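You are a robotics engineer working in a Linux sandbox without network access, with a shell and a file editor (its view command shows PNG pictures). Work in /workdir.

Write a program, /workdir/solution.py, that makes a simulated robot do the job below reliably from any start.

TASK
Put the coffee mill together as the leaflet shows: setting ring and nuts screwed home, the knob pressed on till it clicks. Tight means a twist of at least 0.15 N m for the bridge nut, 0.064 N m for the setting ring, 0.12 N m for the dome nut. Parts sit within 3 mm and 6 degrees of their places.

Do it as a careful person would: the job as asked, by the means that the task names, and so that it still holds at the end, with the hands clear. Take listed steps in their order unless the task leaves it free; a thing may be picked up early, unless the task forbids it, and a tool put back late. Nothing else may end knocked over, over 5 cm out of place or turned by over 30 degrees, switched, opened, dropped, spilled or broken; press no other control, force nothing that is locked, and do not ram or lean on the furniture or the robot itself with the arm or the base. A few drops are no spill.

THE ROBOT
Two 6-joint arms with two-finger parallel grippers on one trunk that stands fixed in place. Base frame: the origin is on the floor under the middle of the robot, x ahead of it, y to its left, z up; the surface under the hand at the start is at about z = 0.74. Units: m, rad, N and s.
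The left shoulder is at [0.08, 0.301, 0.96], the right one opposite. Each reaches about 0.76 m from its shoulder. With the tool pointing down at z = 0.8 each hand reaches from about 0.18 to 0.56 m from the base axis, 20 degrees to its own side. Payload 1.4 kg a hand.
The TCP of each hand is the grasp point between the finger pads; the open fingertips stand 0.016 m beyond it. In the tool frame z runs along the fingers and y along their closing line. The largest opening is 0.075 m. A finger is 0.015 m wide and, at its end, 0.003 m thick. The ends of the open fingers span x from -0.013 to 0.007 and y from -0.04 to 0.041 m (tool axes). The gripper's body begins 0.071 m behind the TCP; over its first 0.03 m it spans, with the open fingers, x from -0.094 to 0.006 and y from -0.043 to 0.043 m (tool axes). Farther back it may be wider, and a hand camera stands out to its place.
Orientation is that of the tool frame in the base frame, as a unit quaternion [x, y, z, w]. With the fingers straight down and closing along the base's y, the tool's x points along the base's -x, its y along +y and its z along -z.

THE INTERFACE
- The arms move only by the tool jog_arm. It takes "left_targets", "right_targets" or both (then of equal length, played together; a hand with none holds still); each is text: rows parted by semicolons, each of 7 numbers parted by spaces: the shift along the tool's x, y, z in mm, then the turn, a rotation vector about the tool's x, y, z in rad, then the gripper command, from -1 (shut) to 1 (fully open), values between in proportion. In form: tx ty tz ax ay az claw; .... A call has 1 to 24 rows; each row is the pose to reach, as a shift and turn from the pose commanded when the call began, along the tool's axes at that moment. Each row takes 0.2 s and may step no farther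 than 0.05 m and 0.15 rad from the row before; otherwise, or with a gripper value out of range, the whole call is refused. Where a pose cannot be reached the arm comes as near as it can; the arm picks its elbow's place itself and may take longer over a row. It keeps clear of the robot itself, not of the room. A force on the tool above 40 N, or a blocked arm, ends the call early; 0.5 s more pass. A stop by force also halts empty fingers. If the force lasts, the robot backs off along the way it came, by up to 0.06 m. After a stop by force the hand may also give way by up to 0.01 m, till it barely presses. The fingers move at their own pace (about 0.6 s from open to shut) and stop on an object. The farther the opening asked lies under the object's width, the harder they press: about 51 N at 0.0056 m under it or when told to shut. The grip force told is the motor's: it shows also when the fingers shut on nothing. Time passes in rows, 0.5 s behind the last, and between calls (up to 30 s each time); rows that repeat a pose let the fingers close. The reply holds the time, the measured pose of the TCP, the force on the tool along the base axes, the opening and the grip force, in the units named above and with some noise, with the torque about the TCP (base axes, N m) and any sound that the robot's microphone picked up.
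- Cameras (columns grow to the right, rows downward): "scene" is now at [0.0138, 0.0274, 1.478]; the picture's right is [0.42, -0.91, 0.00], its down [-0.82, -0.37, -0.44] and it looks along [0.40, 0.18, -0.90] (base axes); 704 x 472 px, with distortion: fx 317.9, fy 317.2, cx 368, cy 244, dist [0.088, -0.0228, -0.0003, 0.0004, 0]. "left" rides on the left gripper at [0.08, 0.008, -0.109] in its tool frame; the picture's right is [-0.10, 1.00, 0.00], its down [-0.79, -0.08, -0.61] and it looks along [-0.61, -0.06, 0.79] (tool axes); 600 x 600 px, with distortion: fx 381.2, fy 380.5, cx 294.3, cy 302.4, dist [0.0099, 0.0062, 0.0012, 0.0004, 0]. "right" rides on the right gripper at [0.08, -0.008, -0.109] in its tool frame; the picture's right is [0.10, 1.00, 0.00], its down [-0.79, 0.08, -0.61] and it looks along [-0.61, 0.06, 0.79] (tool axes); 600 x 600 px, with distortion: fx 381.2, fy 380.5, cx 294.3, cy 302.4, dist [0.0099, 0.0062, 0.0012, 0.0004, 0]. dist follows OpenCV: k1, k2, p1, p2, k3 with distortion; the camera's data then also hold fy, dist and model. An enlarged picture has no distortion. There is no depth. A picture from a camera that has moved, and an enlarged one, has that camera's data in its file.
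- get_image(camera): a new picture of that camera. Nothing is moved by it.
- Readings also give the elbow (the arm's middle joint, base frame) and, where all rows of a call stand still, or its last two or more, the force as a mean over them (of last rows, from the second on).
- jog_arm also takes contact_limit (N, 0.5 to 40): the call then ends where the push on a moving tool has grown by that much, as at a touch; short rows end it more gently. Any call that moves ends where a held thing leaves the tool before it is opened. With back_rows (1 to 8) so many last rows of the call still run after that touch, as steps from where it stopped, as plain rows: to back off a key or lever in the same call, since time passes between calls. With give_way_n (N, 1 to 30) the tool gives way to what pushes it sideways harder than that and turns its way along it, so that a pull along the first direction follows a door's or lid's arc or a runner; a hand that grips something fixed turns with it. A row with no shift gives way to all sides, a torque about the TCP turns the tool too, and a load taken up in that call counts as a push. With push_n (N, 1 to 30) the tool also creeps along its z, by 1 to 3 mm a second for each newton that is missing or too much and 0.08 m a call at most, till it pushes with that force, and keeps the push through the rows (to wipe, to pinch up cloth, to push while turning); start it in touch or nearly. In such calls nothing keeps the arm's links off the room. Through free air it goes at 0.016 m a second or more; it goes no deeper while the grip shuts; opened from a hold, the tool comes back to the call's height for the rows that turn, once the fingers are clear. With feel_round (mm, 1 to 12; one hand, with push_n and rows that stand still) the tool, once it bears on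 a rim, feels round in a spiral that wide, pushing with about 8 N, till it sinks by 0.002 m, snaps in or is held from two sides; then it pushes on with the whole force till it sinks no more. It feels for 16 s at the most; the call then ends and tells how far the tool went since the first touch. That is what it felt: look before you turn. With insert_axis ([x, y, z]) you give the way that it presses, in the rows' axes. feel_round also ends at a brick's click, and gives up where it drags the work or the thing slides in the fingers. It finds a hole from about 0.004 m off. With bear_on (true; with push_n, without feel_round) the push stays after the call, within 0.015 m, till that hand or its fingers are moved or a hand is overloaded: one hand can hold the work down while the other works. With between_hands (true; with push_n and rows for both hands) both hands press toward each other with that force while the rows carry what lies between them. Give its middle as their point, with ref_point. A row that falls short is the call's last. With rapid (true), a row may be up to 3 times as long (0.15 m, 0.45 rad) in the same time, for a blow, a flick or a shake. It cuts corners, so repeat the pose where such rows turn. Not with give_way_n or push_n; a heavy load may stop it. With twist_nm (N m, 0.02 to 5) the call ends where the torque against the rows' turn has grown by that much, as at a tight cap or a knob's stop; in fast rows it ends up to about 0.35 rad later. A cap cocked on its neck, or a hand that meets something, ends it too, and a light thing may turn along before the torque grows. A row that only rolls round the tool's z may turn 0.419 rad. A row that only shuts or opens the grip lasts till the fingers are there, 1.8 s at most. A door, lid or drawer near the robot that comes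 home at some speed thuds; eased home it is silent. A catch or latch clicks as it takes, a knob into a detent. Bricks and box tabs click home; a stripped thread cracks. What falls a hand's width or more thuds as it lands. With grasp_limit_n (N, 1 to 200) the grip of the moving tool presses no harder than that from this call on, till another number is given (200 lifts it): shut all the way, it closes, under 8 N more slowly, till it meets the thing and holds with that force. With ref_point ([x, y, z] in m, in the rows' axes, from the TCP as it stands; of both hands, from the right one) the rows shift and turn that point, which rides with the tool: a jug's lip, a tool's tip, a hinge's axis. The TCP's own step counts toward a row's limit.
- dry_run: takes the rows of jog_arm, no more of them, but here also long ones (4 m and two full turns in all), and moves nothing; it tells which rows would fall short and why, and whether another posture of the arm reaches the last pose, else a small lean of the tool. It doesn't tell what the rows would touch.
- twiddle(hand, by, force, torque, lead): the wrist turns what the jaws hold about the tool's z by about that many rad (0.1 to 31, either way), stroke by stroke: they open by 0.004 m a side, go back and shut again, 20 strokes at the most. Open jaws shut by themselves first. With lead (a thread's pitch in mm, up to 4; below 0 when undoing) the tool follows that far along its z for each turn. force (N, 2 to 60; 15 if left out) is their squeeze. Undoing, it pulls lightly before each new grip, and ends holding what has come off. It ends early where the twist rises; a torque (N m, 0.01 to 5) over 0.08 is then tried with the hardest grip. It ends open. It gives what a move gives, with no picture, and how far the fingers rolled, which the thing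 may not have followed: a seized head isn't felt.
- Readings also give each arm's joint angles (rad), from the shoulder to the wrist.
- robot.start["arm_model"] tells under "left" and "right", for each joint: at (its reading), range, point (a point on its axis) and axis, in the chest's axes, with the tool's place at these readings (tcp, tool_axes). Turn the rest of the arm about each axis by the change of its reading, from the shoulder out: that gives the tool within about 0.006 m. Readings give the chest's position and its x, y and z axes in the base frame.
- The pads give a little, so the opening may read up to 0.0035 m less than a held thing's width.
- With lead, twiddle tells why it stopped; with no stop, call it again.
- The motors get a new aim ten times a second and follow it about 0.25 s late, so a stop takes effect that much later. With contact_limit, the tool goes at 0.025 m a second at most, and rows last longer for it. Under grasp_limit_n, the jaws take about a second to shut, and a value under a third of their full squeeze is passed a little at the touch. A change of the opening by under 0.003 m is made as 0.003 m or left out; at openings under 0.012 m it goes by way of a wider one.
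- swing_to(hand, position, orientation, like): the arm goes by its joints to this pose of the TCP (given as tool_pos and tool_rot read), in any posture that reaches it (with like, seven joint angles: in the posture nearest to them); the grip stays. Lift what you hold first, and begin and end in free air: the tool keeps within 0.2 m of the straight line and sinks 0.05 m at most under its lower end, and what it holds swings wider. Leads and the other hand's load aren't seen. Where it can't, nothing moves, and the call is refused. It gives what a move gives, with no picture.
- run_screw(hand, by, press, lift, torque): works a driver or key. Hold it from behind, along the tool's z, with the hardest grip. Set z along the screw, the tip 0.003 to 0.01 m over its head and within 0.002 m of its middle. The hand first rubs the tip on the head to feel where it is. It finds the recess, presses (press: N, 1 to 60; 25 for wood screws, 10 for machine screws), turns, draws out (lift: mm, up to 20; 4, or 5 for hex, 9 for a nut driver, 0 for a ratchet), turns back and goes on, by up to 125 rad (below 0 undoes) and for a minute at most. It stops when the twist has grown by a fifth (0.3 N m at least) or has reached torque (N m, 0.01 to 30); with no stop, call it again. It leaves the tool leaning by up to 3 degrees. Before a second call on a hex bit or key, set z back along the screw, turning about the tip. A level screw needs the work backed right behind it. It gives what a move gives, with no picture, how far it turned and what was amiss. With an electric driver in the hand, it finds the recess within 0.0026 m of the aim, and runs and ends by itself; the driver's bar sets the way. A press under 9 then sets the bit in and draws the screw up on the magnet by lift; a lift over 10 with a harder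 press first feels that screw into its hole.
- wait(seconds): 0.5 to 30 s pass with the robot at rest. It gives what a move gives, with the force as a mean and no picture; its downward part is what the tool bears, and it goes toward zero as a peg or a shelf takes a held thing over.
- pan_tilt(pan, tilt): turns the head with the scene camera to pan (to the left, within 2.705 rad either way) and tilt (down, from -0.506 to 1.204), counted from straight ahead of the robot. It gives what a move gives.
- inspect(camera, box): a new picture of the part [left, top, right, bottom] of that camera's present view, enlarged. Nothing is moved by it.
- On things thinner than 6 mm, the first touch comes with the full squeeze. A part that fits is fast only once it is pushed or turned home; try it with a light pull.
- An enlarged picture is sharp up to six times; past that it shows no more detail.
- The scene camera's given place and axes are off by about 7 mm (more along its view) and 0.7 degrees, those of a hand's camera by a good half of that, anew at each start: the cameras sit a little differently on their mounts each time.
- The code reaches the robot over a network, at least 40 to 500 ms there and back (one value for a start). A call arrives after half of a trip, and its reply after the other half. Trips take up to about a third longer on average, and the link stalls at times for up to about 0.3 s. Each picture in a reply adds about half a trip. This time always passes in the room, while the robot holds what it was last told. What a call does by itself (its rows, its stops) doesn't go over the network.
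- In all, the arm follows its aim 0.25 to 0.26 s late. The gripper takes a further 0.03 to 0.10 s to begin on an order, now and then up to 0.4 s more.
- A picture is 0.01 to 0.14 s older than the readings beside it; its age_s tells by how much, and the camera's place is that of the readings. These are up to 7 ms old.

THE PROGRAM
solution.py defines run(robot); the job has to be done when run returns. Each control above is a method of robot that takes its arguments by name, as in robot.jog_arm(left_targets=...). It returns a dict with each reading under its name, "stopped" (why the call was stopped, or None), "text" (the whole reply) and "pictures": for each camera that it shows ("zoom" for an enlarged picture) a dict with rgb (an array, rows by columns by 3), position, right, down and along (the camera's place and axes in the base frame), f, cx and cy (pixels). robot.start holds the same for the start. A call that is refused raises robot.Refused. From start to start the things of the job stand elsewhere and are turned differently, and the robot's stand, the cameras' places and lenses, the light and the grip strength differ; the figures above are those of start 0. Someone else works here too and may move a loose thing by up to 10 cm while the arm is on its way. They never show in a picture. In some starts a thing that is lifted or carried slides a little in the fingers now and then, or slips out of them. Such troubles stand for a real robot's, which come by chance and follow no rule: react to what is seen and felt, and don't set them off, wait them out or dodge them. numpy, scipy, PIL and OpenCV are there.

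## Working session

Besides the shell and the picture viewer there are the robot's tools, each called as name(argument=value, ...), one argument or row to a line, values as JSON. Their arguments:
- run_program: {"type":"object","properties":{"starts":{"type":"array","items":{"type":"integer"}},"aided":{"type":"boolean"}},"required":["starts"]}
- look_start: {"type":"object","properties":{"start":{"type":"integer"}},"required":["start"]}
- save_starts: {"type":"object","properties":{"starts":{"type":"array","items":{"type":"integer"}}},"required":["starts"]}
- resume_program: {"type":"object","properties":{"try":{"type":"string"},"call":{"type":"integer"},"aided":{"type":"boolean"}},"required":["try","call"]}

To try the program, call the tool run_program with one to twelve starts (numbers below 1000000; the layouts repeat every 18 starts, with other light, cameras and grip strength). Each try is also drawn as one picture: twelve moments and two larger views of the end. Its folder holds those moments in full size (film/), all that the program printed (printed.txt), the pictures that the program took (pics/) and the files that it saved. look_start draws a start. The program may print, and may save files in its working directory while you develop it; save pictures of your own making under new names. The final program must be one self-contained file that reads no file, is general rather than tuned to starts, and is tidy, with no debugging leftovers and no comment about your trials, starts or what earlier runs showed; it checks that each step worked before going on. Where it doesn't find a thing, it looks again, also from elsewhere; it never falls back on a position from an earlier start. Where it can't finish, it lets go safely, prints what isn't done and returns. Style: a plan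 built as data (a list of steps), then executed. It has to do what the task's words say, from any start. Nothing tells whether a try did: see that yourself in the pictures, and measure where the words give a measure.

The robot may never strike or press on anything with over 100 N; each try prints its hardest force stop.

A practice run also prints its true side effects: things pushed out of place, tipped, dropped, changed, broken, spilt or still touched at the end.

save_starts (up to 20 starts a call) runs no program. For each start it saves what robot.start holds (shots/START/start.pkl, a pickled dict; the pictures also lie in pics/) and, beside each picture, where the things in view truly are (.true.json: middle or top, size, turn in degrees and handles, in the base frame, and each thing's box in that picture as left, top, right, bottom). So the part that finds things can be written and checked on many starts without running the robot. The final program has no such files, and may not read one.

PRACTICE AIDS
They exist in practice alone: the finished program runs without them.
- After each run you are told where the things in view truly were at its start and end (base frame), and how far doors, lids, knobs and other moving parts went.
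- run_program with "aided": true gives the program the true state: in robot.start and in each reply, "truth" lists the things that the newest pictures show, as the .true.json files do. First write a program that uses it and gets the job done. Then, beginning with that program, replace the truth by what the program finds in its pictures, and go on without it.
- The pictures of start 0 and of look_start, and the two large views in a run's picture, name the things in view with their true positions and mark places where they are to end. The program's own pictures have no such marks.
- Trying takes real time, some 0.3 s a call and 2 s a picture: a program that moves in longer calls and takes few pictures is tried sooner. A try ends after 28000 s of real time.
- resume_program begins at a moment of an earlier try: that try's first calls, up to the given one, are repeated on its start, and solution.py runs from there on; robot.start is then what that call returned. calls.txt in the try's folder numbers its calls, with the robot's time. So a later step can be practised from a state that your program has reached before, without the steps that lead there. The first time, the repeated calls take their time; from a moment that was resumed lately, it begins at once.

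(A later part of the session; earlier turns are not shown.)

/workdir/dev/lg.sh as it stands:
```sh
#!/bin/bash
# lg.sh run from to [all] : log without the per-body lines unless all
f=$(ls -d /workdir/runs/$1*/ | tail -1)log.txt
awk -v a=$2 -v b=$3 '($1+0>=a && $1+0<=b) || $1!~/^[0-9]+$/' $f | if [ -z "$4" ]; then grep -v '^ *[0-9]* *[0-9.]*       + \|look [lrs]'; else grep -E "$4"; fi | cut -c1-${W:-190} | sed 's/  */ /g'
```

```bash
cd /workdir && wc -l src/*.py dev/*.py && W=170 dev/lg.sh 016 248 400 'NUT|turned|closed|CHECK'
```

```text
     7 src/00_head.py
    79 src/10_geometry.py
    99 src/20_mesh.py
   164 src/30_view.py
    80 src/35_kinematics.py
    82 src/40_shapes.py
    48 src/42_hand.py
    11 src/45_rest.py
    89 src/50_belief.py
   119 src/55_match.py
    80 src/60_arm.py
   116 src/62_world.py
   185 src/65_rig.py
    80 src/70_eyes.py
   111 src/75_holds.py
    89 src/77_route.py
   104 src/80_hands.py
   123 dev/ba.py
    79 dev/base0.py
     4 dev/build.py
     3 dev/common.py
    54 dev/dims.py
    13 dev/exp1.py
    55 dev/exp2.py
    23 dev/exp3.py
    36 dev/exp4.py
    65 dev/exp5.py
    25 dev/exp6.py
    35 dev/exp7.py
    14 dev/exp7a.py
    25 dev/exp8.py
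    69 dev/fingerfit.py
    13 dev/fr.py
   117 dev/hooks.py
    15 dev/lay.py
    12 dev/lay2.py
    11 dev/mont.py
     9 dev/overlay0.py
    42 dev/shapes_par.py
    16 dev/surv.py
    11 dev/tq.py
  2412 total
 251 358.2 NUT [ 51.07 0.11 121.94] [([0.291, 0.094, 0.868], -121.0, 0)] range 4.049999999999986
 252 360.9 closed stop None Mz -0.01 F [1.5 0.2 0.3] lead [ 0. -9. 6. -7. 5. -3.] q6 -1.866 open 0.0187 7.0 {}
 254 378.1 turned stop None Mz 0.09 F [0. 0.2 0.3] lead [ 3. -8. 5. 0. 2. 8.] q6 1.917 open 0.0184 6.0 {}
 258 389.9 NUT [ 51.12 0.14 121.38] [([0.291, 0.094, 0.867], 1.0, 0)] range 4.049999999999986
 261 393.9 closed stop None Mz -0.02 F [ 2.9 -0.7 0.1] lead [-5. -3. -1. -1. 8. -1.] q6 -1.864 open 0.0184 11.1 {}
 263 410.1 turned stop None Mz 0.01 F [ 3.1 -2.2 0.5] lead [ 1. -13. 9. -2. 4. 14.] q6 1.907 open 0.0181 9.0 {}
 267 422.1 NUT [ 51.18 0.14 120.88] [([0.291, 0.094, 0.866], 136.0, 0)] range 4.049999999999986
 269 426.0 closed stop None Mz -0.01 F [ 0. -0.4 0.1] lead [-2. -6. 1. -1. 9. 1.] q6 -1.865 open 0.0187 7.5 {}
 271 444.0 turned stop None Mz 0.13 F [-1.3 0.9 0.4] lead [ -1. -10. 2. 3. 0. 4.] q6 1.919 open 0.0183 5.3 {}
 275 455.6 NUT [ 51.25 0.14 120.37] [([0.291, 0.094, 0.866], -90.0, 0)] range 4.049999999999986
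 278 460.4 closed stop None Mz -0.02 F [1.7 0.2 0.4] lead [-3. -6. 2. 5. 5. -0.] q6 -1.865 open 0.0187 7.2 {}
 280 478.9 turned stop None Mz 0.06 F [-1.3 -0.3 0.5] lead [ 1. -11. 8. -2. 8. 10.] q6 1.911 open 0.0184 5.5 {}
 284 490.7 NUT [ 51.33 0.13 119.8 ] [([0.291, 0.094, 0.865], 45.0, 0)] range 4.049999999999986
 285 493.3 closed stop None Mz -0.01 F [0.8 0.3 0.1] lead [-1. -8. -1. 3. 1. 0.] q6 -1.87 open 0.0187 7.1 {}
 287 510.8 turned stop None Mz 0.04 F [ 2. -3. -0.3] lead [ 3. -10. 4. 3. -4. 12.] q6 1.908 open 0.0183 4.6 {}
 291 522.4 NUT [ 51.41 0.11 119.39] [([0.291, 0.094, 0.865], -179.0, 0)] range 4.049999999999986
 294 527.3 closed stop None Mz -0.03 F [1.2 0.6 0.6] lead [ -5. -7. 3. -10. 3. -1.] q6 -1.866 open 0.0187 7.0 {}
 296 544.5 turned stop None Mz 0.06 F [ 1.9 -3.6 0.1] lead [ 1. -8. 7. -3. 3. 7.] q6 1.914 open 0.0183 5.4 {}
 300 556.3 NUT [ 51.5 0.09 118.86] [([0.291, 0.094, 0.864], -44.0, 0)] range 4.049999999999986
 301 559.1 closed stop None Mz -0.03 F [ 0.3 0. -0.1] lead [-2. -6. 2. -2. 3. -1.] q6 -1.869 open 0.0187 6.9 {}
 303 574.7 turned stop None Mz 0.08 F [ 0.3 -1.5 1.1] lead [ 1. -11. 8. -1. 1. 7.] q6 1.914 open 0.0183 4.9 {}
 307 586.5 NUT [ 51.6 0.11 118.5 ] [([0.291, 0.094, 0.863], 91.0, 0)] range 4.049999999999986
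 309 590.4 closed stop None Mz -0.03 F [ 0.5 -1.4 0.1] lead [-3. -5. 0. -3. 1. 0.] q6 -1.867 open 0.0187 7.0 {}
 311 606.8 turned stop None Mz 0.1 F [ 3.9 -3.4 0.8] lead [ 4. -11. 9. -3. 3. 16.] q6 1.909 open 0.0183 5.4 {}
 315 618.2 NUT [ 51.69 0.09 117.91] [([0.291, 0.093, 0.863], -134.0, 0)] range 4.049999999999986
 316 621.0 closed stop None Mz -0.05 F [ 1.3 -1.6 -0.9] lead [-2. -9. 5. -3. -0. -4.] q6 -1.865 open 0.0187 7.2 {}
 318 635.7 turned stop None Mz 0.11 F [-1.1 -2. 1.1] lead [ 0. -8. 7. -3. 1. 7.] q6 1.915 open 0.0183 5.3 {}
 322 647.5 NUT [ 51.76 0.08 117.43] [([0.291, 0.093, 0.862], 0.0, 0)] range 4.049999999999986
 323 650.4 closed stop None Mz -0.03 F [0.7 0. 0.5] lead [-5. -5. 4. -5. -0. -5.] q6 -1.86 open 0.0187 7.2 {}
 325 667.6 turned stop None Mz 0.16 F [ 3.3 -3.9 0.9] lead [ 6. -11. 9. -1. -3. 28.] q6 1.899 open 0.0192 10.3 {}
 329 679.8 NUT [ 51.85 0.04 117.34] [([0.291, 0.093, 0.862], -120.0, 0)] range 4.049999999999986
 331 682.8 closed stop None Mz 0.04 F [-0.4 -0.9 0.3] lead [-2. -6. 2. 3. -6. 6.] q6 -1.867 open 0.0187 11.2 {}
 333 698.6 turned stop None Mz 0.15 F [ 1.1 -2.3 0.5] lead [ 2. -10. 8. -3. -10. 18.] q6 1.9 open 0.0191 8.5 {}
 337 710.5 NUT [ 51.92 -0.01 117.47] [([0.291, 0.093, 0.862], -123.0, 0)] range 4.049999999999986
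 340 715.2 closed stop None Mz -0.01 F [0.4 0.3 0.4] lead [-8. -5. -2. -4. 5. -4.] q6 -1.864 open 0.0186 7.2 {}
 342 731.5 turned stop None Mz 0.1 F [ 3.6 -3.6 -0.6] lead [ 4. -10. 6. -1. -6. 20.] q6 1.901 open 0.0191 8.5 {}
 342 731.5 CHECKPOINT 342 None
```

```bash
cd /workdir && cat dev/exp8.py && cat dev/exp7.py
```

```text
def roll_range(arm,T):
    """angles about tool z (from T) that are reachable, contiguous"""
    a=np.arange(-6.3,6.3,.05); q=inverse(arm.hand,np.array([T@turn(z=x) for x in a])); ok=leeway(q)>.14
    i=j=np.abs(a).argmin()
    while ok[i-1]: i-=1
    while ok[j+1]: j+=1
    return a[i],a[j]
def stat(h,arm,body,tag):
    r=h.rig.reply; log(tag,'stop',r['stopped'],'Mz',r[arm.hand+'_ft_torque'][2],'F',force(h.rig,arm),'lead',(arm.lead*1e3).round(0),'q6',round(arm.q[5],3),'open',arm.opening,r[arm.hand+'_grasp_force'],{k:v for k,v in r.items() if 'sound' in k or 'hear' in k})
@guarded
def run(robot):
    w,rig,eyes,_=restore(robot,'/workdir/runs/015_start14/ck/248.pkl'); h=Hands(rig,eyes); arm=w.arms['left']; body=arm.load; case=w['case']
    body.hand_to(case); arm.load=None
    def centre(T): 
        p=apply(case.T,(.051,0,body.local[2,3]+.0017+TIP)); return pose(swing(T[:3,2],-UP)@T[:3,:3],p)
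    def arc(T,a,b,drop): 
        n=int(abs(b-a)/1.0)+1; return [shift(z=-drop*k/n)@T@turn(z=a+(b-a)*k/n) for k in range(1,n+1)]
    for k in range(12):
        rig.grip(arm,.028); T=centre(arm.T); lo,hi=roll_range(arm,T)
        rig.glide(arm,*arc(T,0,lo,0),pace=1.0); T=T@turn(z=lo)
        body.unsettle((.0001,.0001,.001),.002); eyes.take_in(eyes.picture(arm.hand,apply(body.T,body.shape.corners),300)); log('NUT',body.local[:3,3]*1e3,tr(body.kind)[:1],'range',hi-lo)
        T=centre(T); rig.settle(arm,T,tolerances=ROUGH); rig.grip(arm,0,8); stat(h,arm,body,'closed')
        ok=rig.glide(arm,*arc(T,0,hi-lo,(hi-lo)/6.28*.0015),pace=1.0,twist_nm=.08); stat(h,arm,body,'turned')
        if not ok: rig.relax(arm); eyes.picture(arm.hand,apply(body.T,body.shape.corners),300); log(tr(body.kind)[:1])
    checkpoint(w,eyes)
def tr(kind): return [(t['centre'],t['yaw'],t['tilt']) for t in Dev.truth.get(kind,[]) if t['n']>Dev.n-4]
def insert(h,body,guide,x,seat,mouths,drop,lean=1.0,stop=False):
    w,rig,eyes=h.world,h.rig,h.eyes; case=w['case']
    def target(z):
        if guide=='case': return case.T@shift(x*MM,0,z*MM)
        G=w[guide].T; return G@shift(z=(case.T[2,3]+z*MM-G[2,3])/G[2,2])
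    T=case.T@shift(x*MM,0,(seat+drop)*MM)
    st=Station(spun(T,24 if body.shape.turned else 2 if body.kind=='bridge' else 1),UP*(max(mouths)+14-seat-drop)*MM,lean)
    arm=h.fetch(body,st)
    P=h.hold_at(arm,st); spin=inv(T)@P
    goal=lambda z: stood(body.T,target(z),True) if body.shape.turned else pose((case.T@spin)[:3,:3],target(z)[:3,3])
    rig.travel(arm,arm.solve(shift(*st.way)@P@inv(body.local)))
    eyes.look(arm)
    for m in mouths:
      for peck in range(5):
        rig.glide(arm,goal(m+2.5)@inv(body.local),pace=.3)
        for k in range(3):
            eyes.take_in(eyes.picture(arm.hand,apply(body.T,body.shape.corners),300))
            g=gap(body.T,goal(m+2.5)); rel=w.belief.doubt(body.frame().seen_from(w[guide].frame())); log('mouth',m,mm(g).round(1),'sd',np.sqrt(np.diag(rel))[:3]*1e3)
            if norm(g[:2])<.6*MM: break
            rig.settle(arm,goal(m+2.5),body.local)
        z=max(m-6,seat+drop-3)
        rig.glide(arm,goal(z)@inv(body.local),pace=.1)
        g=gap(body.T,goal(m)); log('passed',m,mm(g).round(1),'lead',(arm.lead*1e3).round(0),'F',force(rig,arm))
        if g[2]>1.8*MM or stop and m==mouths[-1]: break
    if not stop:
        rig.glide(arm,goal(seat+drop-2)@inv(body.local),pace=.15)
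        log('down',mm(gap(body.T,goal(seat))).round(1),'lead',(arm.lead*1e3).round(0),'F',force(rig,arm))
        eyes.look(arm,body); h.let_go(arm,case); log('SEATED',body.name,mm(gap(body.T,goal(seat))).round(1),tr(body.kind))
        if abs(body.local[2,3]-seat*MM)<2*MM: body.level_at(seat*MM,.3*MM)
    else: eyes.look(arm,body); log('ON',tr(body.kind))
    return arm
def twid(h,arm,body,**k):
    z=arm.T[2,3]; r=h.rig.call('twiddle',hand=arm.hand,**k); arm.aim=forward(arm.hand,arm.q); h.rig.take_readings()
    log('TW',k,r['text'][:400].replace('\n',' / '),'dz',(arm.T[2,3]-z)*1e3,'open',arm.opening); h.eyes.picture(arm.hand,apply(body.T,body.shape.corners),300); log(tr(body.kind))
```

```bash
cd /workdir && cat src/00_head.py src/10_geometry.py src/20_mesh.py src/30_view.py src/35_kinematics.py
```

```text
import copy
import itertools

import cv2
import numpy as np
from scipy.spatial import cKDTree
from scipy.spatial.transform import Rotation
# ---------------------------------------------------------------- rigid motions

MM = 0.001
UP = np.array([0.0, 0.0, 1.0])


def unit(v):
    v = np.asarray(v, float)
    return v / (np.linalg.norm(v, axis=-1, keepdims=True) + 1e-12)


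def norm(v):
    return float(np.linalg.norm(v))


def skew(v):
    return np.array([[0, -v[2], v[1]], [v[2], 0, -v[0]], [-v[1], v[0], 0]])


def rot(v):
    return cv2.Rodrigues(np.array(v, float))[0]


def rotvec(R):
    return Rotation.from_matrix(R).as_rotvec()


def pose(R=None, p=(0, 0, 0)):
    T = np.eye(4)
    if R is not None:
        T[:3, :3] = R
    T[:3, 3] = p
    return T


def shift(x=0.0, y=0.0, z=0.0):
    return pose(None, (x, y, z))


def turn(x=0.0, y=0.0, z=0.0):
    return pose(rot((x, y, z)))


def inv(T):
    return pose(T[:3, :3].T, -T[:3, :3].T @ T[:3, 3])


def apply(T, points):
    return np.asarray(points) @ T[:3, :3].T + T[:3, 3]


def nudged(T, d):
    """T shifted by d[:3] and turned about its own origin by d[3:], both in its parent's axes."""
    return pose(rot(d[3:]) @ T[:3, :3], T[:3, 3] + d[:3])


def gap(A, B):
    """The nudge that takes pose A to pose B."""
    return np.r_[B[:3, 3] - A[:3, 3], rotvec(B[:3, :3] @ A[:3, :3].T)]


def swing(a, b):
    """The least rotation that takes direction a to direction b."""
    axis = np.cross(a, b)
    if norm(axis) < 1e-9:
        axis = np.cross(a, (0.6, 0.8, 0.0)) * 1e-9
    return rot(axis / (norm(axis) + 1e-30) * np.arctan2(norm(axis), np.dot(a, b)))


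def angle(a, b):
    return float(np.arccos(np.clip(np.dot(unit(a), unit(b)), -1, 1)))


def yaw_of(T):
    return float(np.arctan2(T[1, 0], T[0, 0]))


def wrap(a, period=2 * np.pi):
    return (a + period / 2) % period - period / 2
# ---------------------------------------------------------------- shapes

def circle(r, n=28, at=(0, 0)):
    a = (np.arange(n) + 0.5) * 2 * np.pi / n
    return np.c_[np.cos(a), np.sin(a)] * r * (1 + (np.pi / n) ** 2 / 3) + at


def rounded(width, depth, r=0.0, n=4):
    """Outline of a rectangle with round corners."""
    a = np.linspace(0, np.pi / 2, n) if r else np.zeros(1)
    corners = ((1, 1), (-1, 1), (-1, -1), (1, -1))
    return np.vstack([np.c_[np.cos(a + k * np.pi / 2), np.sin(a + k * np.pi / 2)] * r
                      + (x * (width / 2 - r), y * (depth / 2 - r)) for k, (x, y) in enumerate(corners)])


def level(outline, z):
    return np.c_[outline, np.full(len(outline), float(z))]


def lathe(profile, n=28, at=(0, 0)):
    """Rings of a turned piece. The profile lists (radius, height), outward and up."""
    return np.array([level(circle(r, n, at), z) for r, z in profile])


def tube(bore, radius, height, bevel=0.0):
    """A ring whose outer edges are bevelled."""
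    wall = [(radius - bevel, 0), (radius, bevel), (radius, height - bevel), (radius - bevel, height)]
    return lathe([(bore, 0), *(wall if bevel else wall[1:3]), (bore, height), (bore, 0)])


def capped(*rings):
    ends = [np.tile(ring.mean(0), (len(ring), 1)) for ring in (rings[0], rings[-1])]
    return np.array([ends[0], *rings, ends[1]])


def slab(outline, z0, z1):
    return capped(level(outline, z0), level(outline, z1))


def block(x0, x1, y0, y1, z0, z1):
    return slab(np.array([(x1, y1), (x0, y1), (x0, y0), (x1, y0)], float), z0, z1)


class Shape:
    """A surface made of pieces (material, rings in mm), with the edges that can show in a picture.

    Marks are closed lines drawn on upward faces, such as the rims of holes. A turned shape is alike all round z."""

    CREASE = np.cos(np.radians(33))

    def __init__(self, pieces, marks=(), turned=False):
        self.turned = turned
        quads, paint, ends, sides = [], [], [], []
        for material, rings in pieces:
            a = rings * MM
            b = np.roll(a, -1, 1)
            face = unit(np.cross(b[1:] - a[:-1], a[1:] - b[:-1]))
            closed = np.allclose(a[0], a[-1])
            below = np.concatenate([face[-1:] if closed else face[:1], face[:-1]])
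            quads.append(np.stack([a[:-1], b[:-1], b[1:], a[1:]], 2).reshape(-1, 4, 3))
            paint += [material] * len(quads[-1])
            ends += [np.stack([a[:-1], b[:-1]], 2), np.stack([a[:-1], a[1:]], 2)]
            sides += [np.stack([below, face], 2), np.stack([np.roll(face, 1, 1), face], 2)]
        ends = np.concatenate([e.reshape(-1, 2, 3) for e in ends])
        sides = np.concatenate([s.reshape(-1, 2, 3) for s in sides])
        bend = (sides[:, 0] * sides[:, 1]).sum(1)
        crease = bend < self.CREASE
        keep = (bend < 0.9999) & (np.linalg.norm(ends[:, 0] - ends[:, 1], axis=1) > 1e-6)
        self.ends, self.sides, self.crease = ends[keep], sides[keep], crease[keep]
        for line in marks:
            self.ends = np.concatenate([self.ends, np.stack([line, np.roll(line, -1, 0)], 1) * MM])
            self.sides = np.concatenate([self.sides, np.tile(UP, (len(line), 2, 1))])
            self.crease = np.r_[self.crease, np.ones(len(line), bool)]
        quads = np.concatenate(quads)
        tris = np.concatenate([quads[:, :3], quads[:, [0, 2, 3]]])
        cross = np.cross(tris[:, 1] - tris[:, 0], tris[:, 2] - tris[:, 0])
        area = np.linalg.norm(cross, axis=1) / 2
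        real = area > 1e-12
        self.tris, self.normals, self.area = tris[real], unit(cross[real]), area[real]
        self.paint = np.array(paint * 2)[real]
        self.corners = np.unique(self.tris.reshape(-1, 3).round(6), axis=0)
        self.low, self.high = self.corners.min(0), self.corners.max(0)
        self.centre = (self.low + self.high) / 2
        self.radius = np.linalg.norm(self.corners - self.centre, axis=1).max()
        self.grain = float(np.clip(np.sqrt(self.area.sum()) / 60, 0.6 * MM, 2.2 * MM))
        self.skin = self.scatter(400)

    def scatter(self, count):
        """Points spread evenly over the surface, and the triangle that each lies on."""
        rng = np.random.default_rng(0)
        which = np.searchsorted(np.cumsum(self.area), (np.arange(count) + 0.5) / count * self.area.sum())
        weights = rng.dirichlet((1, 1, 1), count)
        return (self.tris[which] * weights[:, :, None]).sum(1), which

    def cloud(self):
        """Points close enough together to stand for the shape as an obstacle."""
        lines = [np.linspace(a, b, int(norm(b - a) / 0.002) + 2) for a, b in self.ends[self.crease]]
        points = np.vstack([*lines, self.scatter(min(5000, int(self.area.sum() / 0.002 ** 2)))[0]])
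        return points[np.unique(np.rint(points / 0.002), axis=0, return_index=True)[1]]
# ---------------------------------------------------------------- pictures

class View:
    """A picture without distortion. T is where its camera is thought to be."""

    def __init__(self, picture):
        rgb = picture['rgb']
        self.f, self.c = float(picture['f']), np.array([picture['cx'], picture['cy']]) - 0.5
        if 'dist' in picture:
            given = np.array([[self.f, 0, self.c[0]], [0, picture['fy'], self.c[1]], [0, 0, 1]])
            square = np.array([[self.f, 0, self.c[0]], [0, self.f, self.c[1]], [0, 0, 1]])
            maps = cv2.initUndistortRectifyMap(given, np.array(picture['dist'], float), None, square,
                                               rgb.shape[1::-1], cv2.CV_32FC1)
            rgb = cv2.remap(rgb, *maps, cv2.INTER_CUBIC, borderMode=cv2.BORDER_REPLICATE)
        self.rgb = rgb
        self.size = np.array(rgb.shape[1::-1])
        self.told = camera_pose(picture)
        self.T = self.told
        self.tone = np.log(cv2.GaussianBlur(rgb.astype(np.float32), (0, 0), 0.7) + 25)

    def pixels(self, points):
        """Where points given in the camera's frame show."""
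        return points[..., :2] / np.maximum(points[..., 2:], 0.005) * self.f + self.c

    def project(self, points):
        return self.pixels(apply(inv(self.T), points))

    def rays(self, pixels):
        flat = (np.asarray(pixels, float) - self.c) / self.f
        return np.concatenate([flat, np.ones(flat.shape[:-1] + (1,))], -1) @ self.T[:3, :3].T

    def on_level(self, pixels, z):
        rays = self.rays(pixels)
        return self.T[:3, 3] + rays * (z - self.T[2, 3]) / np.minimum(rays[..., 2:], -1e-3)

    def within(self, pixels, margin=3):
        return ((pixels > margin) & (pixels < self.size - 1 - margin)).all(-1)

    def contrast(self, pixels, normals, reach):
        """How sharply the colour changes along each normal, from -reach to reach pixels."""
        steps = np.arange(-reach - 1, reach + 2)[None, :, None] * normals[:, None]
        along = np.c_[-normals[:, 1], normals[:, 0]]
        line = sum(cv2.remap(self.tone, (pixels + k * along)[:, None].astype(np.float32) + steps.astype(np.float32),
                             None, cv2.INTER_LINEAR, borderMode=cv2.BORDER_REPLICATE) for k in (-1.5, 0, 1.5)) / 3
        return colour_change(line[:, 2:] - line[:, :-2])


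def camera_pose(picture):
    axes = np.array([picture['right'], picture['down'], picture['along']], float).T
    return pose(Rotation.from_matrix(axes).as_matrix(), picture['position'])


def colour_change(step):
    """Size of a step in tone. A change of hue counts for more than one of brightness, which shadows also make."""
    grey = step.mean(-1, keepdims=True)
    return np.sqrt(grey[..., 0] ** 2 + 2 * ((step - grey) ** 2).sum(-1))


def hidden(points, solids, slack=0.0008):
    """Which points lie behind any of the solids (shape, pose), all in the camera's frame."""
    depth = np.linalg.norm(points, axis=1)
    rays = points / depth[:, None]
    out = np.zeros(len(points), bool)
    for shape, T in solids:
        centre = apply(T, shape.centre)
        ahead = rays @ centre
        near = np.flatnonzero(~out & (centre @ centre - ahead ** 2 < shape.radius ** 2)
                              & (depth > ahead - shape.radius))
        if not len(near):
            continue
        eye = -T[:3, :3].T @ T[:3, 3]
        plane = ((shape.tris[:, 0] - eye) * shape.normals).sum(1)
        front = plane < 0
        a, b, c = (shape.tris[front] - eye).transpose(1, 0, 2)
        d = (rays[near] @ T[:3, :3]).astype(np.float32)
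        inside = np.ones((len(near), len(a)), bool)
        for u, v in ((a, b), (b, c), (c, a)):
            inside &= d @ unit(np.cross(u, v)).T.astype(np.float32) <= 1e-7
        i, j = np.nonzero(inside)
        meet = plane[front][j] / np.minimum((d[i] * shape.normals[front][j]).sum(1), -1e-9)
        out[near[i[meet < depth[near[i]] - slack]]] = True
    return out


def outline(view, shape, T, others=(), count=200):
    """Points on the visible edges of a shape at T (camera's frame), in the shape's own frame.

    Returns the points, the edge each is on, and whether it lies on a silhouette."""
    eye = -T[:3, :3].T @ T[:3, 3]
    facing = np.einsum('ijk,ik->ij', shape.sides, eye - shape.ends[:, 0]) > 0
    rim = facing[:, 0] != facing[:, 1]
    edges = np.flatnonzero(rim | shape.crease & facing[:, 0])
    ends = apply(T, shape.ends[edges])
    edges, ends = edges[ends[:, :, 2].max(1) > 0.02], ends[ends[:, :, 2].max(1) > 0.02]
    seen = np.clip(view.pixels(ends), -view.size, 2 * view.size)
    length = np.linalg.norm(seen[:, 1] - seen[:, 0], axis=1)
    total = np.cumsum(length)
    if not len(edges) or total[-1] < 8:
        return np.zeros((0, 3)), np.zeros(0, int), np.zeros(0, bool)
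    marks = np.arange(1.0, total[-1], max(2.0, total[-1] / (count * 8)))
    k = np.searchsorted(total, marks)
    part = ((total[k] - marks) / length[k])[:, None]
    edges = edges[k]
    points = shape.ends[edges, 0] * part + shape.ends[edges, 1] * (1 - part)
    there = apply(T, points)
    keep = np.flatnonzero((there[:, 2] > 0.02) & view.within(view.pixels(there)))
    if len(keep) > 1.5 * count:
        keep = keep[np.linspace(0, len(keep) - 1, int(1.5 * count)).astype(int)]
    keep = keep[~hidden(there[keep], [(shape, T), *others])]
    return points[keep], edges[keep], rim[edges[keep]]


def edge_normals(view, shape, T, points, edges):
    way = unit(shape.ends[edges, 1] - shape.ends[edges, 0])
    along = unit(view.pixels(apply(T, points + way * 1e-4)) - view.pixels(apply(T, points)))
    return np.c_[-along[:, 1], along[:, 0]]


def peaks(contrast, count=4):
    """Offsets and strengths of the sharpest edges in each row of a contrast table."""
    left, middle, right = contrast[:, :-2], contrast[:, 1:-1], contrast[:, 2:]
    strength = np.where((middle > left) & (middle >= right), middle, 0)
    best = np.argsort(-strength, 1)[:, :count]
    left, middle, right, strength = (np.take_along_axis(v, best, 1) for v in (left, middle, right, strength))
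    offset = best + 1 - (contrast.shape[1] - 1) / 2 + 0.5 * (left - right) / np.minimum(left - 2 * middle + right, -1e-6)
    return np.where(strength > 0, offset, 1e3), strength ** 2 / (strength ** 2 + 0.07 ** 2)


class EdgeMap:
    """Edge strength in a part of a picture by direction, tolerant to a pixel or two, for sliding outlines over it."""

    WAYS = 8

    def __init__(self, view, low, high, scale):
        margin = 10 / scale
        self.corner = np.clip(low - margin, 0, view.size - 2 * margin).astype(int)
        far = np.clip(high + margin, self.corner + 2 * margin, view.size).astype(int)
        self.scale = scale
        tone = cv2.resize(view.tone[self.corner[1]:far[1], self.corner[0]:far[0]], None, fx=scale, fy=scale,
                          interpolation=cv2.INTER_AREA)
        mix = np.vstack([np.full(3, 1 / 3), np.sqrt(2) * (np.eye(3) - 1 / 3)]).astype(np.float32)
        gx, gy = (cv2.transform(cv2.Sobel(tone, cv2.CV_32F, *d, scale=0.25), mix) for d in ((1, 0), (0, 1)))
        xx, xy, yy = (np.einsum('ijk,ijk->ij', a, b) for a, b in ((gx, gx), (gx, gy), (gy, gy)))
        whole = xx + yy + 1e-9
        power = whole / (whole + 0.07 ** 2)
        self.maps = []
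        for a in np.arange(self.WAYS) * np.pi / self.WAYS:
            c, s = float(np.cos(a)), float(np.sin(a))
            share = (c * c * xx + 2 * c * s * xy + s * s * yy) / whole
            share *= share
            strength = cv2.GaussianBlur(cv2.dilate(power * share * share, np.ones((3, 3), np.uint8)), (0, 0), 1.2)
            self.maps.append(strength - 0.6 * cv2.blur(strength, (15, 15)))

    def slide(self, pixels, normals, reach):
        """Mean edge strength under an outline for each shift of up to reach (x, y) of this map's pixels."""
        height, width = self.maps[0].shape
        rx, ry = reach
        total = np.zeros((2 * ry + 1, 2 * rx + 1), np.float32)
        ways = np.rint(np.arctan2(normals[:, 1], normals[:, 0]) / np.pi * self.WAYS).astype(int) % self.WAYS
        for (x, y), way in zip(np.rint((pixels - self.corner + 0.5) * self.scale - 0.5).astype(int).tolist(), ways.tolist()):
            x0, x1, y0, y1 = max(x - rx, 0), min(x + rx + 1, width), max(y - ry, 0), min(y + ry + 1, height)
            if x0 < x1 and y0 < y1:
                total[y0 - y + ry:y1 - y + ry, x0 - x + rx:x1 - x + rx] += self.maps[way][y0:y1, x0:x1]
        return total / max(len(pixels), 1)
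# ---------------------------------------------------------------- the arm's geometry

SIDES = {'left': -1.0, 'right': 1.0}
UPPER_ARM, FOREARM, WRIST = 0.264, np.array([-0.06, 0.245]), 0.074
TCP = np.array([0.044, 0.0, 0.1663])
LIMITS = np.array([(-1.9, 1.9), (-0.7, 2.05), (0.45, 2.8), (-1.535, 1.535), (-1.535, 1.535), (-2.059, 2.059)])


def foot(hand):
    return np.array([0.06, -0.3 * SIDES[hand], 0.96])


def about(axis, angles):
    """Rotations about x, y or z (0, 1, 2) by each of the angles."""
    i, j = (axis + 1) % 3, (axis + 2) % 3
    R = np.zeros(np.shape(angles) + (3, 3))
    R[..., axis, axis] = 1
    R[..., i, i] = R[..., j, j] = np.cos(angles)
    R[..., j, i] = np.sin(angles)
    R[..., i, j] = -R[..., j, i]
    return R


def skeleton(hand, q):
    """The tool's pose, and a point on each joint's axis with the axis itself."""
    links = ((0, 0, 0), (0.02, 0, 0), (0, 0, UPPER_ARM), (FOREARM[0], 0, FOREARM[1]), (0, 0, WRIST), (0, 0, 0))
    R, p, points, axes = np.eye(3), foot(hand), [], []
    for link, axis, value in zip(links, (2, 1, 1, 1, 0, 2), q):
        p = p + R @ link
        R = R @ about(axis, value)
        points.append(p)
        axes.append(R[:, axis])
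    return pose(R, p + R @ TCP), np.array(points), np.array(axes)


def forward(hand, q):
    return skeleton(hand, q)[0]


def jacobian(hand, q):
    T, points, axes = skeleton(hand, q)
    return np.vstack([np.cross(axes, T[:3, 3] - points).T, axes.T])


def inverse(hand, T):
    """Joint angles, elbow up, for one tool pose or many. Out of reach the arm is stretched past its limit."""
    R = T[..., :3, :3]
    wrist = T[..., :3, 3] - R @ TCP - foot(hand)
    yaw = np.arctan2(wrist[..., 1], wrist[..., 0])
    R = about(2, -yaw) @ R
    pitch = np.arctan2(R[..., 0, 2], R[..., 2, 2]) % (2 * np.pi)
    out = np.hypot(wrist[..., 0], wrist[..., 1]) - 0.02 - WRIST * np.sin(pitch)
    up = wrist[..., 2] - WRIST * np.cos(pitch)
    fore = norm(FOREARM)
    bend = np.arccos(np.clip((out ** 2 + up ** 2 - UPPER_ARM ** 2 - fore ** 2) / (2 * UPPER_ARM * fore), -1, 1))
    shoulder = np.arctan2(out, up) - np.arctan2(fore * np.sin(bend), UPPER_ARM + fore * np.cos(bend))
    elbow = bend - np.arctan2(*FOREARM)
    return np.stack([yaw, shoulder, elbow, pitch - shoulder - elbow, -np.arcsin(np.clip(R[..., 1, 2], -1, 1)),
                     np.arctan2(R[..., 1, 0], R[..., 1, 1])], -1)


def leeway(q):
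    """How far the joints are from their limits."""
    return np.minimum(q - LIMITS[:, 0], LIMITS[:, 1] - q).min(-1)


def joint_angles(hand, readings):
    """The joints' readings, counted alike for both arms."""
    yaw, shoulder, _, elbow, pitch, sway, roll = readings
    side = SIDES[hand]
    return np.array([side * yaw, shoulder, elbow, pitch, side * (sway - np.pi / 2), side * roll])


def weight_torques(hand, q):
    """What the links' weight does to each joint (N m)."""
    T, points, axes = skeleton(hand, q)
    centres = np.array([points[0], points[1:3].mean(0), points[2:4].mean(0), points[4], points[5],
                        apply(T, (-0.035, 0, -0.09))])
    weights = -9.81 * np.array([0, 1.47, 0.98, 0.47, 0.4, 0.8])[:, None] * UP
    return np.array([axes[j] @ np.cross(centres[j:] - points[j], weights[j:]).sum(0) for j in range(6)])
```

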